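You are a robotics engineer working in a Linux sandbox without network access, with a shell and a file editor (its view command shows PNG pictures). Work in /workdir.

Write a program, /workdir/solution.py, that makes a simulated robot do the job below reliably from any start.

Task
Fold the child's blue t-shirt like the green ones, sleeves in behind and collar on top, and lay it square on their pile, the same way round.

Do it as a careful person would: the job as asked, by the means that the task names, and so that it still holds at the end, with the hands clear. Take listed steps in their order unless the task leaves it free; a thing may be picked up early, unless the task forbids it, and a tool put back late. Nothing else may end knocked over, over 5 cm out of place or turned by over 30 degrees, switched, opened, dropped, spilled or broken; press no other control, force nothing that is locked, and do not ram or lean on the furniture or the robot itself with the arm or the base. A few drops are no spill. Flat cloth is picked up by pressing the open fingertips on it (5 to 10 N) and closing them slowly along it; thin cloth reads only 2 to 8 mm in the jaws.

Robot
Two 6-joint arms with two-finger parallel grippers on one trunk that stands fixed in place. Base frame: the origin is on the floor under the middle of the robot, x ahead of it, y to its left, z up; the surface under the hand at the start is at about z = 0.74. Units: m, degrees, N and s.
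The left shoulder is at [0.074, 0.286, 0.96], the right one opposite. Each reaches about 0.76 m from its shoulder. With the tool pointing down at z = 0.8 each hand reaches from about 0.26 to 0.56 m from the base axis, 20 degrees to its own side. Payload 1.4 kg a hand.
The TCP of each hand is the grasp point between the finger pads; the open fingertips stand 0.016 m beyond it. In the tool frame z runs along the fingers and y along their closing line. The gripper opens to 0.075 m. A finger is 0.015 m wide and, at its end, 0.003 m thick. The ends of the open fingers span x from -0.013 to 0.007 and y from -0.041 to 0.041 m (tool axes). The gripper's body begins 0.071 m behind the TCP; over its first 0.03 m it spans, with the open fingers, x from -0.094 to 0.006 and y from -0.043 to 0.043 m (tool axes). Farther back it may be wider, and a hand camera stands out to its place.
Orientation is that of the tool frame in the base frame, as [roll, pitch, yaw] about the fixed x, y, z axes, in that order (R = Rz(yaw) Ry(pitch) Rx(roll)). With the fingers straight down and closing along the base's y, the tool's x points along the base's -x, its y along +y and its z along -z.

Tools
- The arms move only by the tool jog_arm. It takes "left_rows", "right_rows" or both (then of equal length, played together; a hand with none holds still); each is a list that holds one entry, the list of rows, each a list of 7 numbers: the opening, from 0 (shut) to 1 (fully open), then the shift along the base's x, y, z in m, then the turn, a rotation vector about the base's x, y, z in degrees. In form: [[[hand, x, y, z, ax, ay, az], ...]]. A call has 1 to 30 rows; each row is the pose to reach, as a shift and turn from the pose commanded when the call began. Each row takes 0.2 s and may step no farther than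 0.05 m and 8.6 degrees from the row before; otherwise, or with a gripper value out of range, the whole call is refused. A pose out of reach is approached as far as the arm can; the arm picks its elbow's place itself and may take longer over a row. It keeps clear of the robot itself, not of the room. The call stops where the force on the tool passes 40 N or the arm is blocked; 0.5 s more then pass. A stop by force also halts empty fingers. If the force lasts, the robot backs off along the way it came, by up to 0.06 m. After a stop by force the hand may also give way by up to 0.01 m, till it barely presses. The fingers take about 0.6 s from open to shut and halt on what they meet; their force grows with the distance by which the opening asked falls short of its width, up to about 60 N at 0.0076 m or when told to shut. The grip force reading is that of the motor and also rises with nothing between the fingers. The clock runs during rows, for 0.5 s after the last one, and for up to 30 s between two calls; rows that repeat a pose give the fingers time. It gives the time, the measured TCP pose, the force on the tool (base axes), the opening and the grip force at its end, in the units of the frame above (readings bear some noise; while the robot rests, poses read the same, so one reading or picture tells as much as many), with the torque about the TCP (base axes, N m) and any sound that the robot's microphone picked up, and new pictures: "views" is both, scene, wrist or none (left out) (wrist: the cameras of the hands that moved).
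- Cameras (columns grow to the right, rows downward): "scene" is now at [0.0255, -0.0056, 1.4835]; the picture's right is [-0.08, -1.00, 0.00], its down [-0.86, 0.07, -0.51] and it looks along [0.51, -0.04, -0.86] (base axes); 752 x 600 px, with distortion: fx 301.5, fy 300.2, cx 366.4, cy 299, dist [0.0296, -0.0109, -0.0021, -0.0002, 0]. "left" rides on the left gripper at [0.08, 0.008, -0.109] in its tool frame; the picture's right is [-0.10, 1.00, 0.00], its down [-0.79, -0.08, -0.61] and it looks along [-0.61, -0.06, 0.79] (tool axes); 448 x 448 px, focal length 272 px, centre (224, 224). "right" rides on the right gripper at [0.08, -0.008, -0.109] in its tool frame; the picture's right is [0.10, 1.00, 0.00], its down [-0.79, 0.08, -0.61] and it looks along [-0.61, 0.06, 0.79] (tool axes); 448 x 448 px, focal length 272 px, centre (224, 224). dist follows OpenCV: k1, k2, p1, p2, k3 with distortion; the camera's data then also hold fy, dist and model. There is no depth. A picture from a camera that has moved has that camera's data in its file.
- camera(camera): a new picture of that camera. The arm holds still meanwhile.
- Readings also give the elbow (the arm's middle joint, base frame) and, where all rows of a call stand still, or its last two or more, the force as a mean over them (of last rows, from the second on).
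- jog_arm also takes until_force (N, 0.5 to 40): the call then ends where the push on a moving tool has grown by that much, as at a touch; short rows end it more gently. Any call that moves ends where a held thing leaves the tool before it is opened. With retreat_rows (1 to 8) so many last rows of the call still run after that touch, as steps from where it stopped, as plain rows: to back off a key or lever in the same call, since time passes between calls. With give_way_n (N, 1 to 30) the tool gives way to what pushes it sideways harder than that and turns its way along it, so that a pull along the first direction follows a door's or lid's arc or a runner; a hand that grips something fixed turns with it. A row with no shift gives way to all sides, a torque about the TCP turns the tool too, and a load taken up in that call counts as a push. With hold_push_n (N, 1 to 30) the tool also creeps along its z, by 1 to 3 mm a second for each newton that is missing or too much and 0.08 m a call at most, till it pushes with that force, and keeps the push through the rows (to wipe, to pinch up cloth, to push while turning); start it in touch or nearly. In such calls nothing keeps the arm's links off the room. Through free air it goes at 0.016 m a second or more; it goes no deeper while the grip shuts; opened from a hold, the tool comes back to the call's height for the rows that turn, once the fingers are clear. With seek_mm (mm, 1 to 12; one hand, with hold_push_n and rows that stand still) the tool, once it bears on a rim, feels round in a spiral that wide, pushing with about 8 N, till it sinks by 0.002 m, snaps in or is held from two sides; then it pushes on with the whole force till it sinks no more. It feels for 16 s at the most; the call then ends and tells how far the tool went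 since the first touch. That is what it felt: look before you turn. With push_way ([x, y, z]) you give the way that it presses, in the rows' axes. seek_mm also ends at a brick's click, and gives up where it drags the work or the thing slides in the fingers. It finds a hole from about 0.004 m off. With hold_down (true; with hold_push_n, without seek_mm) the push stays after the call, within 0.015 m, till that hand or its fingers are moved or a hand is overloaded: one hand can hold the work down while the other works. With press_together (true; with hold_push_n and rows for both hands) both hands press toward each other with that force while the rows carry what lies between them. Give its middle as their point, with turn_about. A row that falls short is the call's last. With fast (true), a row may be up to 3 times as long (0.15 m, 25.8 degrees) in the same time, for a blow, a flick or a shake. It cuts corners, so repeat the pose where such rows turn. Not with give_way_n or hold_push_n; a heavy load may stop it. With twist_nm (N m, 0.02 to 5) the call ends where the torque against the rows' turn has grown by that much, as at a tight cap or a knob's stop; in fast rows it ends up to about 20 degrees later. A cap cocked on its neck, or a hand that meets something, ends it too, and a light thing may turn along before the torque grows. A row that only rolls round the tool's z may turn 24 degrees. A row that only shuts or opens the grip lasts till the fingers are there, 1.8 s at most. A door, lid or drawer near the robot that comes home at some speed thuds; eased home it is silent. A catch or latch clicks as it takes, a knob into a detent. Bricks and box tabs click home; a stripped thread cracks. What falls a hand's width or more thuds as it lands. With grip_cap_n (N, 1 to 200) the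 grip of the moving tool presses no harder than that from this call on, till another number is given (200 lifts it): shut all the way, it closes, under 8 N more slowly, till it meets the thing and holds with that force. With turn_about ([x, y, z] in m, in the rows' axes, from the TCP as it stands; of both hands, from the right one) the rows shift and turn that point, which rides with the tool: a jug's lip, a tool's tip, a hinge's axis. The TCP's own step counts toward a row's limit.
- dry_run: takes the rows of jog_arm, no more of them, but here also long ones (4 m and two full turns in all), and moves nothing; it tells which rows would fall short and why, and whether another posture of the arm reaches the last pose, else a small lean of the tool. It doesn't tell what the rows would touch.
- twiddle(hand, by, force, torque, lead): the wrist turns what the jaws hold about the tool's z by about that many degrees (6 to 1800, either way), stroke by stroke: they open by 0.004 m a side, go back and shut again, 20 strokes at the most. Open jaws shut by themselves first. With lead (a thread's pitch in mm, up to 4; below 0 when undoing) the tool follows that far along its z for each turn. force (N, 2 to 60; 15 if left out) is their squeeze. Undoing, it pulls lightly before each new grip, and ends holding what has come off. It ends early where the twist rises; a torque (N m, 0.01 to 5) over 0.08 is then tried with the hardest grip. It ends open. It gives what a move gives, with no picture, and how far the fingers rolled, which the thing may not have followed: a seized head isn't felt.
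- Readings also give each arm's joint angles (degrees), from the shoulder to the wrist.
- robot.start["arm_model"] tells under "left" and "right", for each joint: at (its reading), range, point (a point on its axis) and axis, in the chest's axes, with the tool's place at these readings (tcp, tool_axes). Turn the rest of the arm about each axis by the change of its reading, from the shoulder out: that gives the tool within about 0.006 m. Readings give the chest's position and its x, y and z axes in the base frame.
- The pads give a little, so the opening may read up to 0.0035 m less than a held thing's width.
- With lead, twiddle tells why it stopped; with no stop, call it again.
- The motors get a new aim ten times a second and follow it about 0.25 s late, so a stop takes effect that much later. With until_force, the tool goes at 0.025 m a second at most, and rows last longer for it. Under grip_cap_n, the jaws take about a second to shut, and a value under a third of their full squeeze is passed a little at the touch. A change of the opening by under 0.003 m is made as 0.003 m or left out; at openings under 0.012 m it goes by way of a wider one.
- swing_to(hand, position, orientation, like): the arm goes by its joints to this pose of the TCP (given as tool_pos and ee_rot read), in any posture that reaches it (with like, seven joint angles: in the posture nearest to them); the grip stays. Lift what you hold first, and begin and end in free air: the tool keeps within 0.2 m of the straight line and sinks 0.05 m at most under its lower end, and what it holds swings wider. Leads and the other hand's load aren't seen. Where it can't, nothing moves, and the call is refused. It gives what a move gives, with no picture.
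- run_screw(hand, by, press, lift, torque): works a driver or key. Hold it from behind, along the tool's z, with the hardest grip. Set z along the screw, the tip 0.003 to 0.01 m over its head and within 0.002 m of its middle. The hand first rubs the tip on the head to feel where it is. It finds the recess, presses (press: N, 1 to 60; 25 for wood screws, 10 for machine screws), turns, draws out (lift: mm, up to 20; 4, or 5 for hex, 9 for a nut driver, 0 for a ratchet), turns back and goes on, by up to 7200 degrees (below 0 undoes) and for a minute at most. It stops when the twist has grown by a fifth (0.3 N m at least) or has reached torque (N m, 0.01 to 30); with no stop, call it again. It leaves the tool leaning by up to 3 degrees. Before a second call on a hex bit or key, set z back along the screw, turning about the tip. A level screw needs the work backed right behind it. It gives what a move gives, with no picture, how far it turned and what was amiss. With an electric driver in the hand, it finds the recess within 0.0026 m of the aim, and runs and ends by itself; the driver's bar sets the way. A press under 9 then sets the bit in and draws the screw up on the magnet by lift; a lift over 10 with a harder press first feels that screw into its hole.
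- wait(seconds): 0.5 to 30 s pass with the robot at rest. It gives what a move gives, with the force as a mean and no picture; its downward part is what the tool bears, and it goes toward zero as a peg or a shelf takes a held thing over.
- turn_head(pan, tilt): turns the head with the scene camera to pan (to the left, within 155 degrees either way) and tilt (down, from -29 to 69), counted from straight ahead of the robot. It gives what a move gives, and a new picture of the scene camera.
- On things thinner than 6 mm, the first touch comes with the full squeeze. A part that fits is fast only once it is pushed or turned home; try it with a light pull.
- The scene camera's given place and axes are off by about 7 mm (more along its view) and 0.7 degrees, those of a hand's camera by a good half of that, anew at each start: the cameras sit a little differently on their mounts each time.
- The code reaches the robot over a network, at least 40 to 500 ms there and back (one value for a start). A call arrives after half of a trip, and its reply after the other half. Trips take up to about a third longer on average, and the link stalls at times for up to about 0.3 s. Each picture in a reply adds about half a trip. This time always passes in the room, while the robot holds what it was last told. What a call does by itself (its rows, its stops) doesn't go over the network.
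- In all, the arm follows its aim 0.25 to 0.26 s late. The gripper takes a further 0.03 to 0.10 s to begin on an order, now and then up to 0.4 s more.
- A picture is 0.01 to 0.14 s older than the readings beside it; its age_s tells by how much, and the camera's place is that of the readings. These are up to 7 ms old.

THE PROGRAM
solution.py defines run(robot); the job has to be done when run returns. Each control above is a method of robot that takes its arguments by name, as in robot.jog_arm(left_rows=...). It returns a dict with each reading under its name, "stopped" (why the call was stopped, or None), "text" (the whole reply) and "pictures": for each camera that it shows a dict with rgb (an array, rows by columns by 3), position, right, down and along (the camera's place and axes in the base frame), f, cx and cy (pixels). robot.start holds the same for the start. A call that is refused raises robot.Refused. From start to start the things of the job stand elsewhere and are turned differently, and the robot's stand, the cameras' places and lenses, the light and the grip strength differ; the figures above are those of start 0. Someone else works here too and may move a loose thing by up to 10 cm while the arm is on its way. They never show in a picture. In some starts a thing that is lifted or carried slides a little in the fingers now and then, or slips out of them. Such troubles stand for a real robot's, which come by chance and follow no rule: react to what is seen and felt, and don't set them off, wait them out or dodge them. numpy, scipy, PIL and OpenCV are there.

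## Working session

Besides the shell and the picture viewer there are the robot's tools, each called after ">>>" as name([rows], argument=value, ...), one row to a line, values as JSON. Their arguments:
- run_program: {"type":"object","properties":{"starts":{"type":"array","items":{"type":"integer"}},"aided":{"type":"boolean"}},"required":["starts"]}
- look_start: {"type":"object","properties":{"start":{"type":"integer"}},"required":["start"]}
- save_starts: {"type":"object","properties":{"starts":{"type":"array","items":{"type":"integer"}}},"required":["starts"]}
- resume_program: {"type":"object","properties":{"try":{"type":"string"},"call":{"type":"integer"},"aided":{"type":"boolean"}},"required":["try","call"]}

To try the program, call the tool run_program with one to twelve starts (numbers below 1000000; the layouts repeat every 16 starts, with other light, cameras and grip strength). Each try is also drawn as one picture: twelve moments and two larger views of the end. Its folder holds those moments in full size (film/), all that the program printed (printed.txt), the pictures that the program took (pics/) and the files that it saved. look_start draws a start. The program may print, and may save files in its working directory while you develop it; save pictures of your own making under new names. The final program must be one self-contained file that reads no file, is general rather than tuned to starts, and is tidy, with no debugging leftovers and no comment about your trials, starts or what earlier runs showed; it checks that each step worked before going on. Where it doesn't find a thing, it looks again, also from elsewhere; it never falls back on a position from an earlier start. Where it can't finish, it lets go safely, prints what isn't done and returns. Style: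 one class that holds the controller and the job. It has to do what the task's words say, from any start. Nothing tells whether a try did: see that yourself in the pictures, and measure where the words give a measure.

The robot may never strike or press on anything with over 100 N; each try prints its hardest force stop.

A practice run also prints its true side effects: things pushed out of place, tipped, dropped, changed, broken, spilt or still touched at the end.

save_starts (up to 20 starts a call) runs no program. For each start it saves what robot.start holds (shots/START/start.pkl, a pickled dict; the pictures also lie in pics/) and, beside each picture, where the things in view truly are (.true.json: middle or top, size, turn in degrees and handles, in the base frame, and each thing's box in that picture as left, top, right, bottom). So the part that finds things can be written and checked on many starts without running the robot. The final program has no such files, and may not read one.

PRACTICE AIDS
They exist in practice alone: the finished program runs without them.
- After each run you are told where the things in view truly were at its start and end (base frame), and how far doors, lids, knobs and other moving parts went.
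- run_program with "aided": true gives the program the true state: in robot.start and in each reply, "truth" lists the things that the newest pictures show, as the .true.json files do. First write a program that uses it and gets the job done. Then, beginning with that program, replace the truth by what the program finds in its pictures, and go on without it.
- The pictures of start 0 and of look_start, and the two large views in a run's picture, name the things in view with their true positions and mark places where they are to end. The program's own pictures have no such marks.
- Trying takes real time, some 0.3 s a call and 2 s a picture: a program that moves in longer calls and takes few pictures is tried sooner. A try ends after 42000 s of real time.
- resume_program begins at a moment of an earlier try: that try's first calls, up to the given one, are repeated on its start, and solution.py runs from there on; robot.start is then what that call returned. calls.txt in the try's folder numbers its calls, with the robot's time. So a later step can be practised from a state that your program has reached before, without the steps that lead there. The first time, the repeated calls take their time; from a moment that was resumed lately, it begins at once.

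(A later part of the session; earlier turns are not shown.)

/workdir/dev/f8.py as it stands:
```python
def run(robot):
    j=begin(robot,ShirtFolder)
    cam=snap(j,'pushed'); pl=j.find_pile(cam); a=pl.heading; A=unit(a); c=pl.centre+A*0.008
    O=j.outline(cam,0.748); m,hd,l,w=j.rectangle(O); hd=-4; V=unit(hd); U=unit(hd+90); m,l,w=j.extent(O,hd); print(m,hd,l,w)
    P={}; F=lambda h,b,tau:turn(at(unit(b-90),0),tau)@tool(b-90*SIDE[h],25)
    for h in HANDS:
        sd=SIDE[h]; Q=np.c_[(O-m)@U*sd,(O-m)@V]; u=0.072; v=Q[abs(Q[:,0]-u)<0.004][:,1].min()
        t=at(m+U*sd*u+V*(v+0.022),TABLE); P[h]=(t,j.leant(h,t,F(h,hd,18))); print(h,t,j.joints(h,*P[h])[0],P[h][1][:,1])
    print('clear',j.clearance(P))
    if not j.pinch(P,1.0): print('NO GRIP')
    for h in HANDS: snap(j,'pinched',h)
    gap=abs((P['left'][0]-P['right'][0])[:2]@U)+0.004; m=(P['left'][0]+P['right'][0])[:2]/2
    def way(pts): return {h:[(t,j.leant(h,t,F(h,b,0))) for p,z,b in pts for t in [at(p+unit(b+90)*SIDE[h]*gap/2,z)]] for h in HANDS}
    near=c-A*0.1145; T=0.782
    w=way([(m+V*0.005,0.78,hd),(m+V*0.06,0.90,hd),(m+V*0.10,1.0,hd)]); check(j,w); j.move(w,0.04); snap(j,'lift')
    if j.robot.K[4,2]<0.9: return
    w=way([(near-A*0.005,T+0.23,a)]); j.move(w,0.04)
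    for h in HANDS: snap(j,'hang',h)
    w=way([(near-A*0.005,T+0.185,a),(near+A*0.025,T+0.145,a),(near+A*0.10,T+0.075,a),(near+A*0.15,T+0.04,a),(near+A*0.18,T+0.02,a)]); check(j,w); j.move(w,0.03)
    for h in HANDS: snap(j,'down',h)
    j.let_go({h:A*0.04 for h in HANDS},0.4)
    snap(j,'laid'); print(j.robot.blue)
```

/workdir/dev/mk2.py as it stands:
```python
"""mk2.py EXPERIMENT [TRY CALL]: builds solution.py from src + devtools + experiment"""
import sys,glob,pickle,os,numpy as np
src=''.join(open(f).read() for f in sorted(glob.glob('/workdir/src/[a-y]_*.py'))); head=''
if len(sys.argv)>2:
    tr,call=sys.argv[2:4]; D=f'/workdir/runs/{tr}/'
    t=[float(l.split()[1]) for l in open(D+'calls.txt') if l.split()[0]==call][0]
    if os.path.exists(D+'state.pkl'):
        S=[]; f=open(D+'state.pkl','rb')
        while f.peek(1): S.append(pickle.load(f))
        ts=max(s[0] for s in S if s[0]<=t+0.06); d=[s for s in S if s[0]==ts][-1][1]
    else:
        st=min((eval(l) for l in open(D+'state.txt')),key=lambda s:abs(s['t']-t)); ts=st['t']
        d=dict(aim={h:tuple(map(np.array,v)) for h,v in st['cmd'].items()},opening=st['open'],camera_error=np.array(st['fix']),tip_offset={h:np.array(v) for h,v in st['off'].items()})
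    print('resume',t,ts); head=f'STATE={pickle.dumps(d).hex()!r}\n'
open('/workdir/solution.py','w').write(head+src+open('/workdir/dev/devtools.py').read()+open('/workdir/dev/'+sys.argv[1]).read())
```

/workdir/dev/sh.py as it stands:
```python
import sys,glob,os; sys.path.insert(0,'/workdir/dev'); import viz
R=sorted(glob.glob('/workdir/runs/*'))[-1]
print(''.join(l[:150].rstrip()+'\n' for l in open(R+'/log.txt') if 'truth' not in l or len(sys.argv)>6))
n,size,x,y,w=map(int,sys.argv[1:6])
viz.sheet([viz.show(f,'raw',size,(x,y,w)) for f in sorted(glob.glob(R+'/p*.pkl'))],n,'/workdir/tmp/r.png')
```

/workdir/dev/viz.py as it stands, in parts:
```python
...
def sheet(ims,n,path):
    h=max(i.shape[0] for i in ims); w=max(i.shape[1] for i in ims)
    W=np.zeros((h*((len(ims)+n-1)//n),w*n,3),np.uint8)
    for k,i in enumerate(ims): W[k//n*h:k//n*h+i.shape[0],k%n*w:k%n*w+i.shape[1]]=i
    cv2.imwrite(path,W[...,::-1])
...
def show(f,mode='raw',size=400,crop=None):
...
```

View /workdir/tmp/r.png

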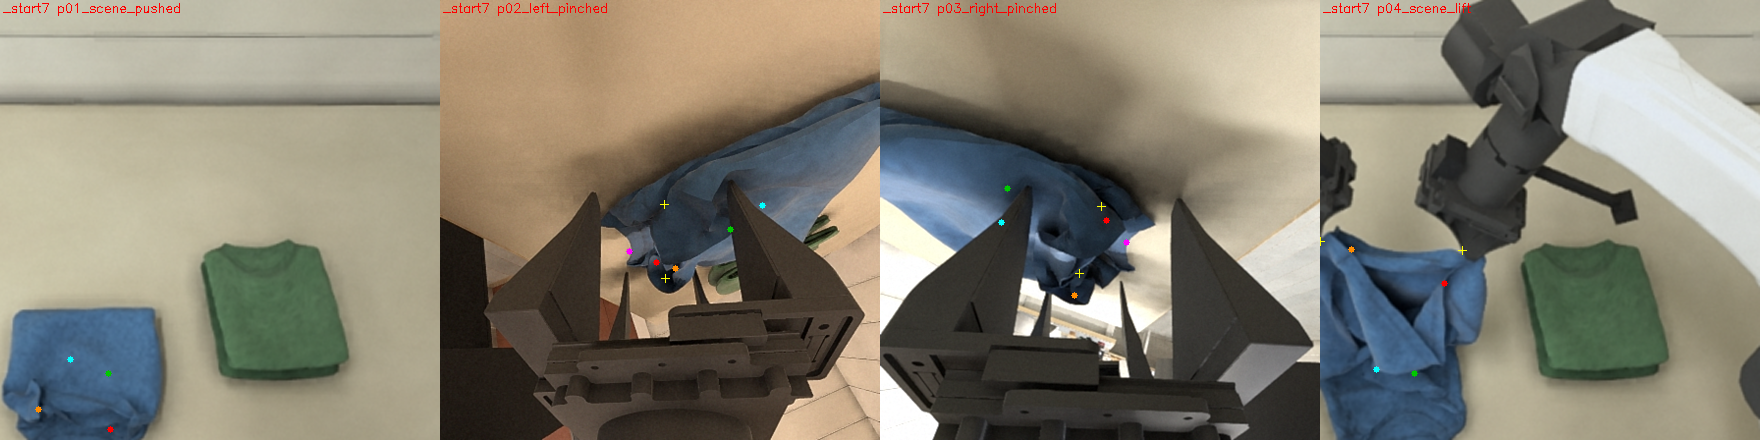

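```bash
cd /workdir && cat dev/base.py; cat dev/e5.py; cat dev/lib.py; cat dev/viz.py; cat dev/chk2.py
```

```text
import time, pickle
import numpy as np, cv2
from scipy.spatial.transform import Rotation as Rot
np.set_printoptions(precision=3,suppress=True,linewidth=160)
def print(*a,**k):
    with open('log.txt','a') as f: f.write(' '.join(map(str,a))+'\n')
DOWN=np.diag([-1.,1,-1])
BASE={'left':np.array([0.06,0.3]),'right':np.array([0.06,-0.3])}
SIDE={'left':1,'right':-1}; OTHER={'left':'right','right':'left'}
TIP=np.array([-0.003,0,0.016]); ZT=0.74
RES=0.002; X1=1.1; Y1=0.9
def rot(ax,a): return Rot.from_euler(ax,a,degrees=True).as_matrix()
def ori(head=0,lean=0,roll=0,tilt=0):
    return rot('z',head)@rot('x',tilt)@rot('y',-lean)@rot('z',roll)@DOWN
def ang(d): return np.degrees(np.arctan2(d[1],d[0]))
def az(h,p): return ang(np.array(p[:2])-BASE[h])
def wrap(a): return (a+180)%360-180
def unit(a): return np.array([np.cos(np.radians(a)),np.sin(np.radians(a))])
def P3(p,z): return np.array([p[0],p[1],z])
def joints(h,tip,R):
    W=tip+R@(np.array([-0.044,0,-0.1663])-TIP)
    a=az(h,W); u=P3(unit(a),0); n=P3(unit(a+90),0); z=R[:,2]
    side=np.degrees(np.arcsin(np.clip(z@n,-1,1))); phi=np.arctan2(z@u,-z[2])
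    r5=np.linalg.norm(W[:2]-BASE[h])-0.02-0.074*np.sin(phi); z5=W[2]-0.96+0.074*np.cos(phi)
    D=np.hypot(r5,z5); l1,l2=0.264,0.2522; Dc=np.clip(D,0.05,l1+l2-1e-6); t=np.arctan2(r5,z5)
    q2=np.degrees(t-np.arccos((l1*l1+Dc*Dc-l2*l2)/(2*l1*Dc))); q4=np.degrees(t+np.arccos((l2*l2+Dc*Dc-l1*l1)/(2*l2*Dc)))+13.76-q2
    q5=180-np.degrees(phi)-q2-q4; a6=u*np.cos(phi)+np.array([0,0,np.sin(phi)])
    roll=np.degrees(np.arctan2(np.cross(-a6,R[:,0])@z,-a6@R[:,0]))
    return np.array([a,q2,q4,q5,side,roll]),D
def slack(h,tip,R):
    q,D=joints(h,tip,R)
    return min((0.512-D)*500,88-abs(q[3]),80-abs(q[4]),118-abs(q[5]),118-q[1],q[1]+88,170-q[2],140-abs(q[0]))
def stance(h,tip,head=None,least=0,roll=0,tilt=0):
    head=az(h,tip) if head is None else head
    best=None
    for lean in range(int(least),121,3):
        m=slack(h,tip,ori(head,lean,roll,tilt))
        if m>5: return ori(head,lean,roll,tilt)
        if best is None or m>best[0]: best=(m,lean)
    print('   !no stance',h,tip,head,best)
    return ori(head,best[1],roll,tilt)
def project(cam,P):
    d=np.asarray(P,float)-cam['position']
    z=np.maximum(d@np.array(cam['along']),1e-3); x=d@np.array(cam['right'])/z; y=d@np.array(cam['down'])/z
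    if 'dist' in cam:
        k1,k2,p1,p2,k3=cam['dist']; r2=np.minimum(x*x+y*y,4); g=1+k1*r2+k2*r2**2+k3*r2**3
        x,y=x*g+2*p1*x*y+p2*(r2+2*x*x),y*g+p1*(r2+2*y*y)+2*p2*x*y
    return np.stack([cam['cx']+cam['f']*x,cam['cy']+cam.get('fy',cam['f'])*y],-1)
def rays(cam,uv):
    K=np.array([[cam['f'],0,cam['cx']],[0,cam.get('fy',cam['f']),cam['cy']],[0,0,1.]])
    xy=cv2.undistortPoints(np.asarray(uv,float).reshape(-1,1,2),K,np.array(cam.get('dist',np.zeros(5)),float)).reshape(-1,2)
    return xy[:,:1]*cam['right']+xy[:,1:]*cam['down']+cam['along']
def onplane(cam,uv,z):
    d=rays(cam,uv); return (cam['position']+d*((z-cam['position'][2])/np.minimum(d[:,2],-0.05))[:,None])[:,:2]
def blue(rgb):
    f=cv2.GaussianBlur(rgb.astype(np.float32),(0,0),0.7); r,g,b=f[...,0],f[...,1],f[...,2]
    m=((b-r)>0.12*(b+r)+3)&(b>g)
    n,lab,st,_=cv2.connectedComponentsWithStats(m.astype(np.uint8))
    return np.isin(lab,[i for i in range(1,n) if st[i,4]>40])
def bluepts(cam):
    v,u=np.nonzero(blue(cam['rgb'])); return np.c_[u,v]
def green(rgb):
    f=cv2.GaussianBlur(rgb.astype(np.float32),(0,0),0.7); r,g,b=f[...,0],f[...,1],f[...,2]
    m=((g-r)>0.07*(g+r)+2)&((g-b)>0.07*(g+b)+2)
    m=cv2.morphologyEx(m.astype(np.uint8),cv2.MORPH_OPEN,np.ones((3,3),np.uint8))
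    n,lab,st,_=cv2.connectedComponentsWithStats(m)
    return lab==1+np.argmax(st[1:,4]) if n>1 else m>0
def find_tip(cam,bg,tip,R):
    """pixel of the shut fingertips, from the picture and one without the hand"""
    uv=project(cam,tip); e=uv-project(cam,tip-R[:,2]*0.04); e/=np.linalg.norm(e)
    a=cam['rgb'].astype(np.float32).max(2); b=bg['rgb'].astype(np.float32).max(2)
    S=4; g=np.arange(-22*S,22*S+1)/S; U,V=np.meshgrid(uv[0]+g,uv[1]+g); U=U.astype(np.float32); V=V.astype(np.float32)
    q=cv2.remap(a/np.maximum(b,1),U,V,cv2.INTER_LINEAR)
    lo,hi=np.percentile(q,2),np.percentile(q,70)
    n,lab,st,_=cv2.connectedComponentsWithStats((q<(lo+hi)/2).astype(np.uint8))
    if n<2 or lo>0.6*hi: return None
    k=max(range(1,n),key=lambda i:((lab==i)&(np.hypot(U-uv[0]+12*e[0],V-uv[1]+12*e[1])<12)).sum())
    P=np.c_[U[lab==k],V[lab==k]]; s=P@e
    return P[s>s.max()-1.5].mean(0)

from scipy.optimize import least_squares
def norm(v): return np.linalg.norm(v,axis=-1)
class B:
    def __init__(s,robot):
        s.r=robot; s.last=robot.start; s.open={h:min(1,max(0,robot.start[h+'_gripper_width']/0.075)) for h in BASE}
        for h in BASE:
            if s.open[h]<0.2: s.open[h]=0
        s.n=0; s.t0=time.time(); s.cmd={}; s.fix=np.zeros(6); s.off={h:np.zeros(3) for h in BASE}
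        for h in BASE: s.sync(h)
    def sync(s,h): s.cmd[h]=(s.tip(h),s.R(h))
    def R(s,h): return rot('xyz',s.last[h+'_ee_rot'])
    def tip(s,h): return np.array(s.last[h+'_tool_pos'])+s.R(h)@TIP+s.off[h]
    def width(s,h): return s.last[h+'_gripper_width']
    def note(s,tag,rep,hands=BASE):
        if 'left_tool_pos' in rep: s.last=rep
        o=f"{tag} t={s.last['t']:.1f} wall={time.time()-s.t0:.0f}"+(f" STOP={rep.get('stopped')}" if rep.get('stopped') else '')
        for h in hands: o+=f" | {h[0]} {s.tip(h)} e{np.round(1000*(s.tip(h)-s.cmd[h][0])).astype(int)} F{np.round(s.last[h+'_force']).astype(int)} w{s.last[h+'_gripper_width']*1000:.1f}"
        print(o)
        for l in rep['text'].split('\n'):
            if not l.startswith(('t:','left_','right_','chest','head pan','left joints','right joints','truth','stopped')): print('     >',l[:200])
        return rep
    def path(s,tag,speed=0.047,hold=0,turn=8.3,**kw):
        """ways: lists of (tip, R[, opening[, rows]])"""
        ways={h:kw.pop(h) for h in BASE if h in kw}
        tcp=lambda c:(np.array(c[0])-c[1]@TIP,c[1])
        cur={h:tcp(s.cmd[h]) for h in ways}; ref=dict(cur); seq={h:[] for h in ways}
        for i in range(len(next(iter(ways.values())))):
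            n=1; goal={}
            for h in ways:
                w=ways[h][i]; p,R=goal[h]=tcp(w)
                if len(w)>2 and w[2] is not None: s.open[h]=w[2]
                n=max(n,w[3] if len(w)>3 else 1,int(np.ceil(norm(p-cur[h][0])/speed)),int(np.ceil(np.degrees(Rot.from_matrix(R@cur[h][1].T).magnitude())/turn)))
            for h in ways:
                p,R=goal[h];p0,R0=cur[h];w=Rot.from_matrix(R@R0.T).as_rotvec()
                for k in range(1,n+1): seq[h].append((p0+(p-p0)*k/n,Rot.from_rotvec(w*k/n).as_matrix()@R0,s.open[h]))
                cur[h]=(p,R)
        for h in ways: seq[h]+=[seq[h][-1]]*hold
        N=len(seq[h])
        for a in range(0,N,30):
            args={}
            for h in ways:
                args[h+'_rows']=[[[float(o),*map(float,p-ref[h][0]),*map(float,Rot.from_matrix(R@ref[h][1].T).as_rotvec(degrees=True))] for p,R,o in seq[h][a:a+30]]]
                ref[h]=seq[h][a:a+30][-1]; s.cmd[h]=(ref[h][0]+ref[h][1]@TIP,ref[h][1])
            rep=s.note(tag,s.r.jog_arm(**args,**kw),ways)
            for h in ways:
                if h+' hand out of reach' in rep['text'] and norm(s.tip(h)-s.cmd[h][0])>0.006: s.sync(h)
            if rep['stopped']:
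                for h in ways: s.sync(h)
            s.dump()
            if rep['stopped']: break
        return rep
    def dump(s):
        with open('state.txt','a') as f: f.write(repr(dict(t=s.last['t'],cmd={h:(s.cmd[h][0].tolist(),s.cmd[h][1].tolist()) for h in BASE},open={h:float(s.open[h]) for h in BASE},fix=s.fix.tolist(),off={h:s.off[h].tolist() for h in BASE}))+'\n')
    def resync(s):
        for h in BASE:
            if norm(s.tip(h)-s.cmd[h][0])>0.015 or Rot.from_matrix(s.R(h)@s.cmd[h][1].T).magnitude()>0.06: print('  resync',h); s.sync(h)
    def fixed(s,c,f=None):
        f=s.fix if f is None else f; Q=Rot.from_rotvec(f[3:]).as_matrix()
        return dict(c,position=c['position']+f[:3],**{k:Q@c[k] for k in('right','down','along')})
    def pic(s,cam,tag=''):
        rep=s.r.camera(camera=cam); s.n+=1; c=rep['pictures'][cam]
        if cam=='scene': c=s.fixed(c)
        tr=rep.get('truth',[]); tr=tr['things'] if isinstance(tr,dict) else tr
        pickle.dump(dict(c,truth=tr,tips={h:s.tip(h) for h in BASE},Rs={h:s.R(h) for h in BASE},open=dict(s.open)),open(f'p{s.n:02d}_{cam}_{tag}.pkl','wb'))
        for t in tr:
            if 'blue' in t['name']:
                s.truth=t; s.K=K=np.array(t['own_corners']+[t['neck']])
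                print(f'   pic{s.n} truth',K.tolist(),t['lies_open'],t['top_z'],*[f'{h[0]} {norm(K-s.tip(h))}' for h in BASE if s.open[h]==0])
        return c
    def parkpose(s,h): return (np.array([0.2,0.55*SIDE[h],0.98]),ori(60*SIDE[h],10))
    def park(s,*hs):
        w={}
        for h in hs:
            p,R=s.cmd[h]; q=P3(p,max(p[2],0.88)); w[h]=[(q,R if slack(h,q,R)>0 else stance(h,q)),s.parkpose(h)]
        s.path('park',**w); s.resync()
    def calibrate(s,bg):
        edge=np.array([0.010,0,0]); obs=[]
        bright=cv2.erode(((bg['rgb'].max(2)>100)&~blue(bg['rgb'])&~green(bg['rgb'])).astype(np.uint8),np.ones((25,25),np.uint8))
        for h in BASE:
            C=[P3(BASE[h]+r*unit(a*SIDE[h]),0.84) for r in (0.28,0.36,0.44) for a in range(-60,31,10)]
            C=[p for p in C if p[0]>0.27 and bright[tuple(np.clip(project(bg,p)[::-1].astype(int),0,[599,751]))]]
            pts=[]
            for want in ([0.5,0.3],[0.45,0.1],[0.3,0.05]):
                want=np.array(want)*[1,SIDE[h]]; C2=[p for p in C if all(norm(p-q)>0.08 for q in pts)]
                if C2: pts.append(min(C2,key=lambda p:norm(p[:2]-want)))
            for p in pts:
                s.path('cal',**{h:[(p,ori(az(h,p)),0)]},hold=1); c=s.r.camera(camera='scene')['pictures']['scene']
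                t=s.tip(h)+s.R(h)@edge; uv=find_tip(c,bg,t,s.R(h))
                if uv is not None: obs.append((h,t,uv))
            s.park(h)
        def res(x):
            c=s.fixed(bg,x[:6]); o={'left':x[6:9],'right':x[9:]}
            return np.concatenate([(project(c,t+o[h])-uv)/1.2 for h,t,uv in obs]+[x[:3]/0.007,x[3:6]/0.01,x[6:]/np.tile([0.003,0.003,0.002],2)])
        r=least_squares(res,np.zeros(12),loss='soft_l1',f_scale=2,x_scale=0.01); s.fix=r.x[:6]
        s.off={'left':r.x[6:9]*[1,1,0],'right':r.x[9:]*[1,1,0]}
        for h in BASE: s.sync(h)
        print('cal',r.x*1000,r.fun[:2*len(obs)])
    def pinch(s,targets,opening=0.6,push=7,high=0.80,look=False):
        """targets: hand -> (xy, head)"""
        w={}; w2={}
        for h,(p,hd) in targets.items():
            R=stance(h,P3(p,0.78),hd); c=s.cmd[h][0]; mid=P3((c[:2]+2*p)/3,max(high+0.04,min(c[2],0.9)))
            w[h]=[(mid,R if slack(h,mid,R)>0 else stance(h,mid),opening),(P3(p,high),R)]
            deep=push*norm(p-BASE[h])/170; lo=P3(p-unit(az(h,p))*deep*0.55,ZT+0.003-deep); j=np.array([0,0,0.0025])
            w2[h]=[(P3(p,ZT+0.015),R),(lo,R,None,2),(lo+j,R)]+[(lo+j*(k%2),R,opening*max(k,0)/6) for k in (6,5,4,3,2,1,0,-1,-2)]
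        if look:
            s.path('over',**w)
            for h in targets: s.pic(h,'over')
            s.path('pinch',**w2)
        else: s.path('pinch',**{h:w[h]+w2[h] for h in w})
    def release(s,*hs,opening=0.5,back=None):
        w={}
        for h in hs:
            p,R=s.cmd[h]; q=p-R[:,2]*0.03+[0,0,0.02]; q2=P3(q,max(q[2],0.86))
            w[h]=[(p,R,opening),(p,R),(q,R),(q2,R if slack(h,q2,R)>0 else stance(h,q2))]
        return w
HAND=np.array([[-0.004,0,0.004,0.018],[-0.02,0,-0.04,0.04],[-0.044,0,-0.085,0.06],[-0.044,0,-0.13,0.035],[-0.044,0,-0.166,0.04],[0.085,0,-0.112,0.025],[0.04,0,-0.12,0.012]])
def balls(h,tip,R):
    q,D=joints(h,tip,R); u=P3(unit(q[0]),0); up=np.array([0,0,1.]); dirn=lambda a:u*np.sin(np.radians(a))+up*np.cos(np.radians(a))
    S=P3(BASE[h],0.96)+0.02*u; E=S+0.264*dirn(q[1]); F=E+0.06*dirn(q[1]+q[2]-90); P5=F+0.245*dirn(q[1]+q[2])
    C=tip+(HAND[:,:3]-TIP)@R.T; J6=C[4]+0.045*dirn(q[1]+q[2]+q[3]-90)
    arm=[(J6,0.04),(P5,0.048)]+[(P5+(F-P5)*k/4,0.04) for k in (1,2,3,4)]+[(E,0.05),((E+S)/2,0.04)]
    return np.r_[np.c_[C,HAND[:,3]],[[*c,r] for c,r in arm]]
def gap(a,b): return (norm(a[:,None,:3]-b[None,:,:3])-a[:,None,3]-b[None,:,3]).min()
def bodygap(a):
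    d=np.abs(a[:9,:3]-[0,0,0.87])-[0.15,0.41,0.015]
    return (norm(np.maximum(d,0))-a[:9,3]).min()

def outline(cam,z=ZT+0.005):
    m=blue(cam['rgb']).astype(np.uint8); cs,_=cv2.findContours(m,cv2.RETR_EXTERNAL,cv2.CHAIN_APPROX_NONE)
    return onplane(cam,max(cs,key=cv2.contourArea)[:,0],z)
def resumed(robot,cal):
    b=B(robot); x=np.array(cal)/1000; b.fix=x[:6]; b.off={'left':x[6:9]*[1,1,0],'right':x[9:]*[1,1,0]}
    for h in BASE: b.sync(h)
    return b
CAL7=[-2.004,1.983,7.636,-0.496,-0.901,-7.293,1.411,-4.727,-0.071,-1.024,4.042,-0.479]
def arc(h,p,q,hd,top,end=0.762,n=5,tilt=0,z0=ZT+0.01):
    w=[]
    for k in range(1,n+1):
        a=np.pi*k/n; f=(1-np.cos(a))/2; t=P3(p+(q-p)*f,z0+(end-z0)*f+top*np.sin(a)); w.append((t,stance(h,t,hd,tilt=tilt*k/n)))
    return w

def restore(robot):
    b=B(robot); b.fix=np.array(STATE['fix']); b.open=STATE['open']
    b.off={h:np.array(STATE['off'][h]) for h in BASE}; b.cmd={h:tuple(map(np.array,STATE['cmd'][h])) for h in BASE}
    return b
def pinchN(b,T,opening=0.55,push=7,z=ZT,high=0.81,tag='pinch'):
    """T: hand -> (xy,R); closing axis may be tilted: the lower finger touches"""
    W={}
    for h,(p,R) in T.items():
        dz=abs(R[2,1])*0.075/2; c=b.cmd[h][0]; mid=P3((c[:2]+2*p)/3,0.88)
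        deep=push*norm(p-BASE[h])/170; lo=P3(p-unit(az(h,p))*deep*0.6,z+0.003-deep); j=np.array([0,0,0.0025]); up=np.array([0,0,dz])
        w=[(mid,R if slack(h,mid,R)>0 else stance(h,mid),opening),(P3(p,high),R),(P3(p,z+0.018)+up*opening,R)]
        w2=[(lo+up*opening,R,None,2),(lo+up*opening+j,R)]+[(lo+j*(k%2)+up*opening*max(k,0)/6,R,opening*max(k,0)/6) for k in (6,5,4,3,2,1,0,-1)]
        W[h]=(w,w2)
    b.path('over',**{h:W[h][0] for h in W}); b.path(tag,**{h:W[h][1] for h in W})
def showgap(W):
    for a,c in zip(W['left'],W['right']): print('   gap',a[0],c[0],round(gap(balls('left',a[0],a[1]),balls('right',c[0],c[1])),3),round(slack('left',a[0],a[1])),round(slack('right',c[0],c[1])))
def scoop(b,T,bite=0.03,gap0=0.012,opening=1.0,push=4,z=ZT,tag='scoop'):
    """T: hand -> (edge xy, inward unit, R). The lower fingertip slides from outside the edge to bite inside it."""
    W={}
    for h,(p,e,R) in T.items():
        y=R[:,1]*np.sign(R[:2,1]@e); deep=push*norm(p-BASE[h])/170; slip=unit(az(h,p))*deep*0.6
        at=lambda s,o,dz:P3(p+e*s,z+0.003+dz)+y*0.0375*o
        c=b.cmd[h][0]; top=at(-gap0,opening,0.06); mid=P3((c[:2]+2*top[:2])/3,0.89)
        w=[(mid,R if slack(h,mid,R)>0 else stance(h,mid),opening),(top,R),(at(-gap0,opening,0.012),R)]
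        w2=[(at(-gap0,opening,-deep)-P3(slip,0),R,None,2)]
        for k in range(1,11):
            f=min(k/8,1); o=opening*(1-min(max(k-1,0)/8,1)); w2.append((at(-gap0+(bite+gap0)*f,o,-deep+0.0025*(k==10))-P3(slip,0),R,o))
        W[h]=(w,w2)
    b.path('over',**{h:W[h][0] for h in W}); b.path(tag,**{h:W[h][1] for h in W})
def hp(h,x,y,z,least=0,head=None):
    p=np.array([x,y,z]); return (p,stance(h,p,az(h,p)*0.7 if head is None else head,least))
def both(b,tag,yc,d,pts,**kw):
    return b.path(tag,**{h:[hp(h,x,yc+SIDE[h]*d/2,z,l) for x,z,l in pts] for h in BASE},**kw)
def taut(b,yc,d,pt,dmax=0.56,lag=0.022,step=0.03):
    while d<dmax:
        m=b.tip('left')[1]-b.tip('right')[1]; print('   gap',round(d,3),round(m,3))
        if d-m>lag: return m+0.004
        d+=step; both(b,'wider',yc,d,[pt])
    return d
def hq(h,x,y,z,least=0,k=0.0):
    p=np.array([x,y,z]); return (p,stance(h,p,az(h,p)*k,least,roll=-90*SIDE[h]))
def both2(b,tag,yc,d,pts,**kw):
    return b.path(tag,**{h:[hq(h,p[0],yc+SIDE[h]*d/2,p[1],p[2],0.5*min(1,max(0,(p[0]-0.4)/0.2)))+tuple(p[3:]) for p in pts] for h in BASE},**kw)
def taut2(b,yc,d,pt,dmax=0.56,lag=0.022,step=0.03):
    while d<dmax:
        m=b.tip('left')[1]-b.tip('right')[1]; print('   gap',round(d,3),round(m,3))
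        if d-m>lag: return m+0.004
        d+=step; both2(b,'wider',yc,d,[pt])
    return d
LAY={0:(.461,-.023),2:(.554,-.13),3:(.488,.094),4:(.497,.095),6:(.497,-.086),7:(.445,-.035),8:(.513,-.131),9:(.454,-.022),10:(.413,-.151),11:(.527,-.16),12:(.433,-.046),13:(.436,.221),14:(.441,-.004),15:(.456,-.132),1:(.412,-.279),5:(.461,.237)}
def outline(cam,z=ZT+0.005):
    m=blue(cam['rgb']).astype(np.uint8); cs,_=cv2.findContours(m,cv2.RETR_EXTERNAL,cv2.CHAIN_APPROX_NONE)
    return onplane(cam,max(cs,key=cv2.contourArea)[:,0],z)
def inset(O,p,d=0.015):
    near=O[norm(O-p)<0.05].mean(0); c=O.mean(0); e=near-p+0.1*(c-p)/norm(c-p)*0.05
    return p+e/norm(e)*d
def hold_pose(h,x,y,z,least=0): 
    p=np.array([x,y,z]); return (p,stance(h,p,-SIDE[h]*15,least))
def both(b,tag,yc,d,pts,**kw):
    return b.path(tag,**{h:[hold_pose(h,x,yc+SIDE[h]*d/2,z,l) for x,z,l in pts] for h in BASE},**kw)
def spread(b,pl,pr,yc,style,dmax=0.56):
    b.pinch({'left':(pl,az('left',pl)),'right':(pr,az('right',pr))},high=0.83)
    d=max(norm(pl-pr)+0.03,0.2); x0=0.25 if style=='away' else 0.36
    w={}
    for h in BASE:
        p=P3(b.cmd[h][0],0.88); w[h]=[(p,stance(h,p)),hold_pose(h,x0,yc+SIDE[h]*d/2,1.13,45)]
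    b.path('lift',**w)
    while d<dmax:
        m=b.tip('left')[1]-b.tip('right')[1]; print('   gap',round(d,3),round(m,3))
        if d-m>0.014: d=m-0.005; break
        if min(b.width(h) for h in BASE)<0.001: break
        d+=0.045; both(b,'wider',yc,d,[(x0,1.13,45)])
    b.pic('scene','taut')
    if style=='fling':
        both(b,'fling',yc,d,[(0.48,1.13,48),(0.61,1.10,51),(0.58,0.99,45),(0.50,0.89,39),(0.43,0.83,33),(0.38,0.80,30),(0.34,0.78,27),(0.30,0.765,24)],speed=0.148,turn=25,fast=True)
    elif style=='drag':
        both(b,'drag',yc,d,[(0.55,1.13,45),(0.70,1.10,60),(0.55,0.93,42),(0.42,0.81,30),(0.30,0.765,24)])
    else:
        both(b,'away',yc,d,[(0.38,0.98,36),(0.52,0.84,30),(0.63,0.765,30)])
    w=b.release('left','right')
    b.path('release',**{h:w[h]+[b.parkpose(h)] for h in w}); b.resync()
def arc(b,h,p,q,hd,top,end=0.762,n=5):
    w=[]
    for k in range(1,n+1):
        a=np.pi*k/n; f=(1-np.cos(a))/2; t=P3(p+(q-p)*f,ZT+0.01+(end-ZT-0.01)*f+top*np.sin(a)); w.append((t,stance(h,t,hd)))
    return w
def run(robot):
    b=B(robot)
    b.path('park',**{h:[b.parkpose(h)] for h in BASE})
    robot.turn_head(pan=0,tilt=58)
    cam=b.pic('scene','heap'); lane=min(LAY,key=lambda k:norm(np.array(LAY[k])-b.truth['centre'][:2]))
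    style={0:'fling',2:'drag',3:'away',4:'fling',6:'drag',7:'away',8:'fling',9:'drag',10:'fling',11:'away',12:'fling',14:'drag'}[lane]; print('lane',lane,style)
    b.calibrate(cam); cam=b.pic('scene','heap')
    v,u=np.nonzero(green(cam['rgb'])); G=onplane(cam,np.c_[u,v],0.775); yc=max(0.02,G[:,1].max()+0.28)
    flat=False
    for it in range(6):
        O=outline(cam); K=b.K[:,:2]
        ex=[norm(O-k).min()<0.018 and all(norm(k-K[j])>0.04 for j in range(4) if j!=i) for i,k in enumerate(K[:4])]
        ok=lambda p:min(norm(p-BASE[h]) for h in BASE)<0.66
        ex=[e and ok(k) for e,k in zip(ex,K)]
        if it and b.truth['lies_open']>0.85 and K[4,0]-K[:2,0].mean()>0.28: flat=True; break
        if it==5: break
        st=style
        if it==0: pair=[O[np.argmax(O[:,1])],O[np.argmin(O[:,1])]]; why='ends'
        else:
            for i,j in ((0,1),(0,3),(1,2),(2,3),(0,2),(1,3)):
                if ex[i] and ex[j]: pair=[K[i],K[j]]; why=(i,j); break
            else:
                O2=np.array([p for p in O if ok(p)]); ks=[i for i in range(4) if ex[i]]
                p=K[ks[0]] if ks else O2[np.argmax(norm(O2-O.mean(0)))]
                pair=[p,O2[np.argmax(norm(O2-p))]]; why=('far',ks[:1])
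            if why==(0,1) and st=='away': st='drag'
        pair=[inset(O,p) for p in pair]
        if max(norm(pair[0]-BASE['left']),norm(pair[1]-BASE['right']))+0.3*(pair[1][1]-pair[0][1])>max(norm(pair[1]-BASE['left']),norm(pair[0]-BASE['right']))+0.3*(pair[0][1]-pair[1][1]): pair=pair[::-1]
        print('ITER',it,why,ex,pair)
        spread(b,pair[0],pair[1],yc,st)
        cam=b.pic('scene',f'laid{it}')
    if not flat: return
    K=b.K[:,:2]; o=K[:2].mean(0); L=norm(K[4]-o); V=(K[4]-o)/L; U=np.array([-V[1],V[0]]); hd=ang(V)
    print('FLAT',L,[( (k-o)@U,(k-o)@V) for k in K])
    half=0.085
    for h in BASE:
        sd=SIDE[h]; S=max(K[2:4],key=lambda k:sd*(k-o)@U); su,sv=abs((S-o)@U)-0.03,(S-o)@V-0.025
        p=o+U*sd*su+V*sv; q=o+U*sd*(2*half-su)+V*(sv-0.01)
        b.pinch({h:(p,hd)},opening=0.55,look=True)
        b.path('sleeve',**{h:arc(b,h,p,q,hd,0.07)})
        b.path('release',**b.release(h,opening=0.4))
        H=max(K[:2],key=lambda k:sd*(k-o)@U); su=abs((H-o)@U)-0.008
        p=o+U*sd*su+V*0.02; q=o+U*sd*(2*half-su)+V*0.02
        b.pinch({h:(p,hd)},opening=0.5,look=True)
        b.path('hem',**{h:arc(b,h,p,q,hd,0.035,0.757)})
        w=b.release(h,opening=0.35); b.path('release',**{h:w[h]+[b.parkpose(h)]}); b.resync()
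        cam=b.pic('scene','side')
    vf=L-0.215
    P={h:o+U*SIDE[h]*(half-0.005)+V*0.02 for h in BASE}
    b.pinch({h:(P[h],hd) for h in BASE},opening=0.6,look=True)
    b.path('bottom',**{h:arc(b,h,P[h],P[h]+V*2*(vf-0.02),hd,vf*0.7,0.775,6) for h in BASE})
    w=b.release('left','right',opening=0.4); b.path('release',**{h:w[h]+[b.parkpose(h)] for h in w}); b.resync()
    b.pic('scene','folded')
import sys,glob,pickle,numpy as np,cv2
sys.path.insert(0,'/workdir/dev'); import viz
exec(''.join(open(f).read() for f in sorted(glob.glob('/workdir/src/[a-y]_*.py'))))
np.set_printoptions(precision=3,suppress=True,linewidth=160)
class R_: start=pickle.load(open('/workdir/shots/0/start.pkl','rb'))
j=ShirtFolder(R_)
import __main__; __main__.Pile=Pile
def load(f): return pickle.load(open(f,'rb'))
import numpy as np, cv2, pickle, json
def project(cam,P):
    d=np.asarray(P,float)-cam['position']
    z=d@np.array(cam['along']); x=d@np.array(cam['right'])/z; y=d@np.array(cam['down'])/z
    if 'dist' in cam:
        k1,k2,p1,p2,k3=cam['dist']; r2=np.minimum(x*x+y*y,4); g=1+k1*r2+k2*r2**2+k3*r2**3
        x,y=x*g+2*p1*x*y+p2*(r2+2*x*x),y*g+p1*(r2+2*y*y)+2*p2*x*y
    return np.stack([cam['cx']+cam['f']*x,cam['cy']+cam.get('fy',cam['f'])*y],-1)
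def top(cam,z=0.742,res=0.002,xr=(-0.1,1.0),yr=(-0.9,0.8)):
    X,Y=np.meshgrid(np.arange(xr[1],xr[0],-res),np.arange(yr[1],yr[0],-res),indexing='ij')
    uv=project(cam,np.stack([X,Y,np.full_like(X,z)],-1)).astype(np.float32)
    return cv2.remap(np.ascontiguousarray(cam['rgb']),uv[...,0],uv[...,1],cv2.INTER_CUBIC), (lambda p:(int(round((yr[1]-p[1])/res)),int(round((xr[1]-p[0])/res))))
def load(png):
    c=json.load(open(png[:-4]+'.json')); c['rgb']=cv2.imread(png)[...,::-1]; return c
def sheet(ims,n,path):
    h=max(i.shape[0] for i in ims); w=max(i.shape[1] for i in ims)
    W=np.zeros((h*((len(ims)+n-1)//n),w*n,3),np.uint8)
    for k,i in enumerate(ims): W[k//n*h:k//n*h+i.shape[0],k%n*w:k%n*w+i.shape[1]]=i
    cv2.imwrite(path,W[...,::-1])
COL=[(255,0,0),(255,140,0),(0,200,0),(0,255,255),(255,0,255)]
def keys(c):
    for t in c.get('truth',[]):
        if 'blue' in t['name']: return np.array(t['own_corners']+[t['neck']])
    return []
def show(f,mode='raw',size=400,crop=None):
    c=pickle.load(open(f,'rb')); K=keys(c)
    if mode=='top':
        im,px=top(c,res=0.75/size,xr=(0.15,0.9),yr=(-0.35,0.4) if crop is None else crop); im=im.copy()
        for k,col in zip(K,COL): cv2.circle(im,px(k),3,col,-1)
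    else:
        im=np.ascontiguousarray(c['rgb']); o=np.zeros(2)
        if 'dist' in c:
            x0,y0,w=crop or (176,40,400); im=im[y0:y0+w,x0:x0+w]; o=np.array([x0,y0])
        k_=size/im.shape[0]; im=cv2.resize(im,None,fx=k_,fy=k_,interpolation=cv2.INTER_CUBIC)
        for k,col in zip(K,COL): cv2.circle(im,tuple(((project(c,k)-o)*k_).astype(int).tolist()),3,col,-1)
        for h,t in c.get('tips',{}).items(): cv2.drawMarker(im,tuple(np.clip((project(c,t)-o)*k_,-1e4,1e4).astype(int).tolist()),(255,255,0),0,8)
    cv2.putText(im,f.split('/')[-2][-7:]+' '+f.split('/')[-1][:-4],(3,12),0,.42,(255,0,0),1)
    return im
if __name__=='__main__':
    import sys,glob
    n=int(sys.argv[1]); size=int(sys.argv[2]); ims=[]
    for a in sys.argv[3:]:
        mode='raw'
        if a.startswith('top:'): mode='top'; a=a[4:]
        for f in sorted(glob.glob(a)): ims.append(show(f,mode,size))
    sheet(ims,n,'/workdir/tmp/r.png')
import sys,pickle,glob; sys.path.insert(0,'/workdir/dev'); import mock,numpy as np
from scipy.spatial.transform import Rotation as Rot
pic=pickle.load(open(sys.argv[1],'rb')); m=mock.load(); r=mock.Robot(int(sys.argv[2]),lambda s,c:pic)
if hasattr(m,'STATE'):
    d=pickle.loads(bytes.fromhex(m.STATE)); e=d['camera_error']
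    Q=Rot.from_rotvec(-e[3:]).as_matrix(); pic=dict(pic,position=pic['position']-e[:3],**{k:Q@pic[k] for k in('right','down','along')})
    for h in ('left','right'):
        p,R=d['aim'][h]; r.st[h+'_tool_pos']=list(p-R@m.FINGERTIP-d['tip_offset'][h]); r.st[h+'_ee_rot']=list(Rot.from_matrix(R).as_euler('xyz',degrees=True))
    r.start=r.st
m.run(r); print(''.join(l for l in open('log.txt') if '|' not in l and 'truth' not in l),'ok',r.st['t'])
```

```bash
cd /workdir && sed -i 's/if not j.pinch(P,1.0): print/if not j.pinch(P,1.0,2.0): print/' dev/f8.py && python3 dev/mk2.py f8.py 027_start7 88 && cat runs/027_start7/calls.txt | sed -n 50,90p | tr '\n' ';'; grep -v truth runs/027_start7/log.txt | cut -c1-130 | head -70; ls runs/027_start7
```

```text
resume 210.6 210.4
50 110.4 s camera;51 111.6 s jog_arm;52 111.8 s camera;53 113.4 s jog_arm;54 117.5 s jog_arm;55 117.7 s camera;56 121.2 s jog_arm;57 124.0 s jog_arm;58 127.2 s jog_arm;59 132.1 s jog_arm;60 132.2 s camera;61 136.3 s jog_arm;62 139.2 s jog_arm;63 141.3 s jog_arm;64 151.2 s jog_arm;65 151.3 s camera;66 154.8 s jog_arm;67 157.8 s jog_arm;68 160.9 s jog_arm;69 166.2 s jog_arm;70 166.4 s camera;71 170.6 s jog_arm;72 173.4 s jog_arm;73 175.7 s jog_arm;74 181.0 s jog_arm;75 181.2 s camera;76 181.5 s camera;77 186.9 s jog_arm;78 189.8 s jog_arm;79 193.7 s jog_arm;80 193.9 s camera;81 194.2 s camera;82 200.6 s jog_arm;83 200.8 s camera;84 201.1 s camera;85 204.3 s jog_arm;86 207.5 s jog_arm;87 210.4 s jog_arm;88 210.6 s camera;89 216.6 s jog_arm;90 219.5 s jog_arm;run<<module> t=113.4 w=9 |l [0.363 0.262 0.749] e[ 3 -1  1] F[ 1 -1  4] w3.8 |r [ 0.361 -0.167  0.744] e[ 1  0 -4] F[0 0 1] w1.9
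let_go<run t=117.5 w=21 |l [0.201 0.555 0.979] e[ 1  5 -1] F[-2 -4 -4] w16.7 |r [ 0.201 -0.55   0.976] e[ 1  0 -4] F[-3  5 -3] w16
[0.268 0.054] [ 0.996 -0.086] 0.39565540856666404
sleeve [0.234 0.07 ]
pinch<edgefold t=121.2 w=24 |l [0.366 0.273 0.763] e[4 1 3] F[1 1 2] w37.6
pinch<edgefold t=124.0 w=40 |l [0.358 0.27  0.742] e[ 7 -3  7] F[-1  0  4] w2.3
edgefold<sides t=127.2 w=62 |l [0.344 0.016 0.759] e[4 4 1] F[-3  4  1] w2.3
let_go<edgefold t=132.1 w=74 |l [0.203 0.556 0.979] e[ 3  6 -1] F[-2 -6 -3] w16.3
hem 0.1473376330195515 0.34229866925994434
pinch<edgefold t=136.3 w=79 |l [0.611 0.17  0.76 ] e[2 3 0] F[0 0 1] w37.2
pinch<edgefold t=139.2 w=97 |l [0.61  0.168 0.744] e[18 -3 18] F[0 0 3] w3.0
edgefold<sides t=141.3 w=109 |l [0.656 0.077 0.759] e[4 5 5] F[-13   4   2] w2.7
let_go<edgefold t=151.2 w=149 |l [0.201 0.552 0.98 ] e[1 2 0] F[-2 -5 -4] w16.7
sleeve [0.222 0.097]
pinch<edgefold t=154.8 w=153 |r [ 0.348 -0.169  0.758] e[-3 -1 -2] F[ 0 -1  2] w37.6
pinch<edgefold t=157.8 w=172 |r [ 0.345 -0.165  0.74 ] e[5 7 6] F[2 3 6] w2.3
edgefold<sides t=160.9 w=196 |r [0.372 0.064 0.756] e[ 0 -4 -2] F[-5 -6  0] w2.3
let_go<edgefold t=166.2 w=215 |r [ 0.198 -0.554  0.975] e[-2 -4 -5] F[-1  4 -2] w16.3
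hem 0.12156763887178049 0.41402718654845255
pinch<edgefold t=170.6 w=221 |r [ 0.657 -0.1    0.756] e[-2 -3 -4] F[-1 -1  2] w37.2
pinch<edgefold t=173.4 w=242 |r [ 0.663 -0.096  0.751] e[23  7 27] F[-3 -2  4] w4.2
edgefold<sides t=175.7 w=258 |r [ 0.645 -0.035  0.755] e[ 2 -5  1] F[-12  -6   3] w4.2
let_go<edgefold t=181.0 w=276 |r [ 0.2   -0.549  0.973] e[ 0  1 -7] F[-2  4 -3] w16.0
[0.257 0.063] -7.5515442831596715 0.40343898287484736 0.18637668273453326
left [0.682 0.09 ] [0.672 0.083 0.74 ]
right [ 0.668 -0.053] [ 0.66  -0.044  0.74 ]
pinch<half t=186.9 w=282 |l [0.679 0.086 0.765] e[6 3 5] F[ 6  0 -1] w37.6 |r [ 0.661 -0.045  0.761] e[ 1 -1  1] F[-12  -4   2] w3
pinch<half t=189.8 w=302 |l [0.673 0.083 0.747] e[18 -6 24] F[ 7 -2  1] w1.9 |r [ 0.663 -0.042  0.75 ] e[20 10 28] F[3 1 3] w2.3
half<run t=193.7 w=351 |l [0.336 0.119 0.77 ] e[6 0 5] F[-4  1  3] w1.9 |r [ 0.316 -0.01   0.765] e[4 1 0] F[ 1 -1  2] w2.3
let_go<half t=200.6 w=398 |l [0.204 0.552 0.98 ] e[4 2 0] F[ 0 -4 -2] w18.6 |r [ 0.201 -0.551  0.978] e[ 1 -1 -2] F[ 0  2 -4] w18.
shove<run t=204.3 w=402 |r [ 0.486 -0.479  0.749] e[ 1 -3 -1] F[10 -6 -2] w74.9
shove<run t=207.5 w=407 |r [ 0.485 -0.34   0.754] e[ 0 -3 -1] F[-4  2  2] w74.9
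rest<shove t=210.4 w=410 |r [ 0.198 -0.553  0.976] e[-2 -3 -4] F[ 4 -5  2] w74.9
Pile(centre=array([ 0.467, -0.219]), heading=np.float64(3.0483065925068473), length=np.float64(0.22076934019325822), width=np.floa
[0.364 0.05 ] 0.6630391043418626 (array([0.36 , 0.051]), np.float64(0.21668240565614094), np.float64(0.21662598842852368))
pinch<transfer t=216.6 w=419 |l [0.455 0.129 0.761] e[3 2 1] F[-4  1  2] w52.8 |r [ 0.455 -0.032  0.759] e[ 0 -4 -1] F[0 0 2] w52.
pinch<transfer t=219.5 w=459 |l [0.45  0.127 0.747] e[12 -6 16] F[-1  1  7] w8.4 |r [ 0.453 -0.027  0.746] e[11 10 18] F[3 0 6] w7
transfer<run t=224.3 w=511 |l [ 0.603 -0.131  1.019] e[-3  1 -3] F[ 5 -2  0] w7.6 |r [ 0.612 -0.29   1.016] e[-3  2 -6] F[-10   2 
transfer<run t=227.9 w=552 |l [ 0.389 -0.143  0.803] e[7 1 1] F[ 6 -8 -1] w7.6 |r [ 0.397 -0.307  0.8  ] e[ 7 -4 -2] F[4 0 0] w6.8
let_go<transfer t=234.4 w=587 |l [0.204 0.552 0.976] e[ 4  2 -4] F[ 0 -4 -2] w33.4 |r [ 0.201 -0.553  0.977] e[ 1 -3 -3] F[-2  5 -
{'name': 'blue t-shirt', 'centre': [0.461, -0.218, 0.792], 'corners': [[0.377, -0.321, 0.793], [0.557, -0.324, 0.792], [0.559, -0.
calls.txt
film
film.png
log.txt
p01_scene_flat.pkl
p02_scene_sleeve.pkl
p03_scene_side.pkl
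p04_scene_sleeve.pkl
p05_scene_side.pkl
p06_scene_strip.pkl
p07_left_down.pkl
p08_right_down.pkl
p09_scene_packet.pkl
p10_scene_pile.pkl
p11_scene_pushed.pkl
p12_scene_hang.pkl
p13_left_down.pkl
p14_right_down.pkl
p15_scene_laid.pkl
pics
printed.txt
solution.py
state.pkl
```

>>> resume_program(try="027_start7", call=88, aided=true)

```text
start 7: the program ran to its end; ended at 223 s after 7 calls; force stops 1, the hardest at 40 N; side effects: guest pile was pushed out of place; guest tee is still touched; picture: runs/029_start7/film.png
truly, at the start (base frame, m): blue t-shirt middle [0.445, -0.035, 0.766], its own corners (two of the hem, then the upper outer ends) [[0.462, -0.044, 0.741], [0.435, 0.018, 0.741], [0.417, 0.056, 0.745], [0.503, -0.116, 0.741]], the middle of its top edge [0.458, 0.079, 0.741], 24% lying open; folded green t-shirt middle [0.48, -0.357, 0.771], turned -86.0 degrees; folded green t-shirt middle [0.481, -0.352, 0.75], turned -89.0 degrees
truly, at the end (base frame, m): blue t-shirt middle [0.369, 0.049, 0.824], its own corners (two of the hem, then the upper outer ends) [[0.384, 0.007, 0.984], [0.387, 0.091, 1.025], [0.358, 0.022, 0.748], [0.366, 0.074, 0.761]], the middle of its top edge [0.259, 0.051, 0.742], 21% lying open; folded green t-shirt middle [0.477, -0.227, 0.771], turned -86.0 degrees; folded green t-shirt middle [0.479, -0.221, 0.75], turned -88.0 degrees
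```

```bash
cd /workdir; python3 dev/sh.py 4 440 290 110 280 1
```

```text
   pic1 truth [[0.285, 0.013, 0.748], [0.298, 0.103, 0.787], [0.365, 0.016, 0.747], [0.383, 0.068, 0.756], [0.268, 0.051, 0.742]] 0.28 0.793
[0.365 0.052] -4 0.22259344686304883 0.21770821969807833
left [0.306 0.128 0.74 ] [-33.566  17.513 153.52  -18.712 -13.262  61.176] [ 0.949 -0.066  0.309]
right [ 0.288 -0.015  0.74 ] [ 55.894  26.589 137.281 -14.289  -1.736 -34.6  ] [-0.949  0.066 -0.309]
clear 0.015265799972971606
pinch<run t=216.9 w=8 |l [0.31  0.131 0.771] e[ 4  3 -1] F[0 1 4] w74.9 |r [ 0.288 -0.02   0.769] e[-1 -5 -3] F[0 1 2] w74.9
pinch<run t=219.7 w=37 STOP=stopped in row 11 (right hand): the force on the tool passed its limit at 40 N (the readings are from after the stop); the
     > stops so far: 1, the hardest at 40 N
NO GRIP
   pic2 truth [[0.273, 0.018, 0.747], [0.289, 0.119, 0.772], [0.357, 0.015, 0.747], [0.377, 0.066, 0.756], [0.262, 0.056, 0.742]] 0.27 0.791
   pic3 truth [[0.273, 0.018, 0.747], [0.289, 0.119, 0.772], [0.357, 0.015, 0.747], [0.377, 0.066, 0.756], [0.262, 0.056, 0.742]] 0.27 0.791
   check  9 clear 0.019 slack [9, 15]
run<<module> t=222.9 w=71 |l [0.398 0.123 0.999] e[-4  0 -1] F[-8  2 -5] w2.7 |r [ 0.392 -0.024  0.995] e[ 1  0 -5] F[-8 -6 -5] w3.4
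     > stops so far: 1, the hardest at 40 N
   pic4 truth [[0.384, 0.007, 0.984], [0.387, 0.091, 1.025], [0.358, 0.022, 0.748], [0.366, 0.074, 0.761], [0.259, 0.051, 0.742]] 0.21 1.038
```

View /workdir/tmp/r.png

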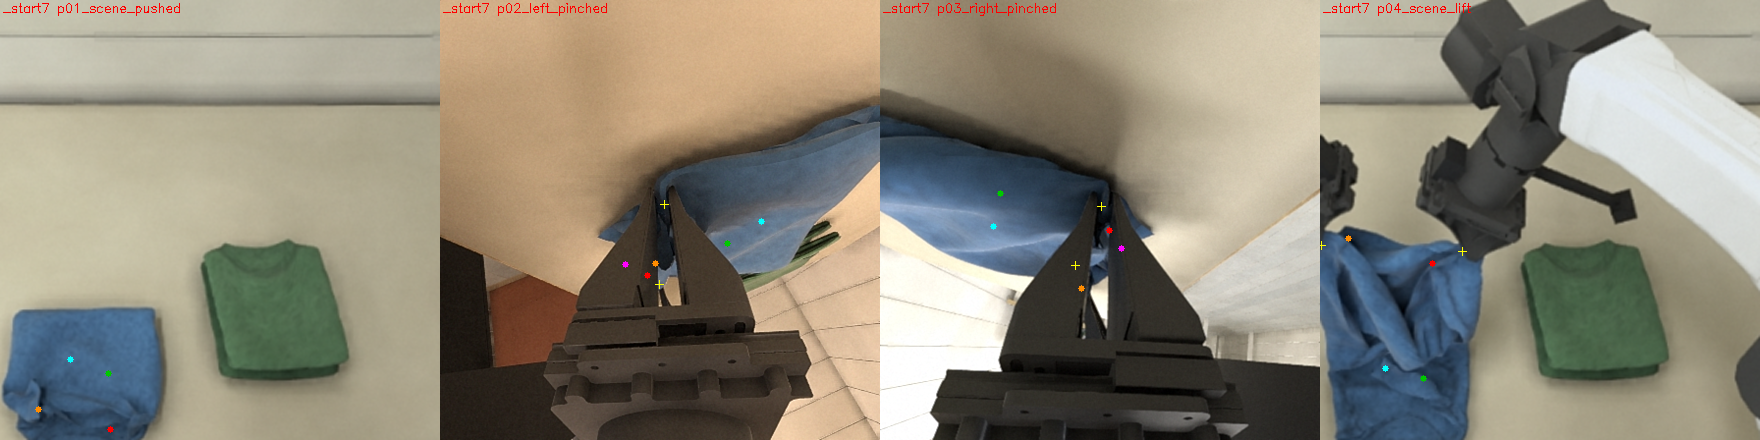

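```bash
cd /workdir && python3 - <<'E'
exec(open('dev/lib.py').read())
viz.sheet([viz.show(f,'top',500) for f in ['runs/027_start7/p01_scene_flat.pkl','runs/027_start7/p06_scene_strip.pkl',sorted(glob.glob('runs/022_start7/p*.pkl'))[-1]]],3,'tmp/r.png')
E
ls runs/022_start7; tail -5 runs/022_start7/calls.txt
```

```text
calls.txt
film
film.png
log.txt
p01_scene_flat.pkl
p02_scene_sleeve.pkl
p03_scene_side.pkl
p04_scene_sleeve.pkl
p05_scene_side.pkl
pics
printed.txt
solution.py
state.pkl
72 165.9 s jog_arm
73 168.8 s jog_arm
74 170.9 s jog_arm
75 176.2 s jog_arm
76 176.4 s camera
```

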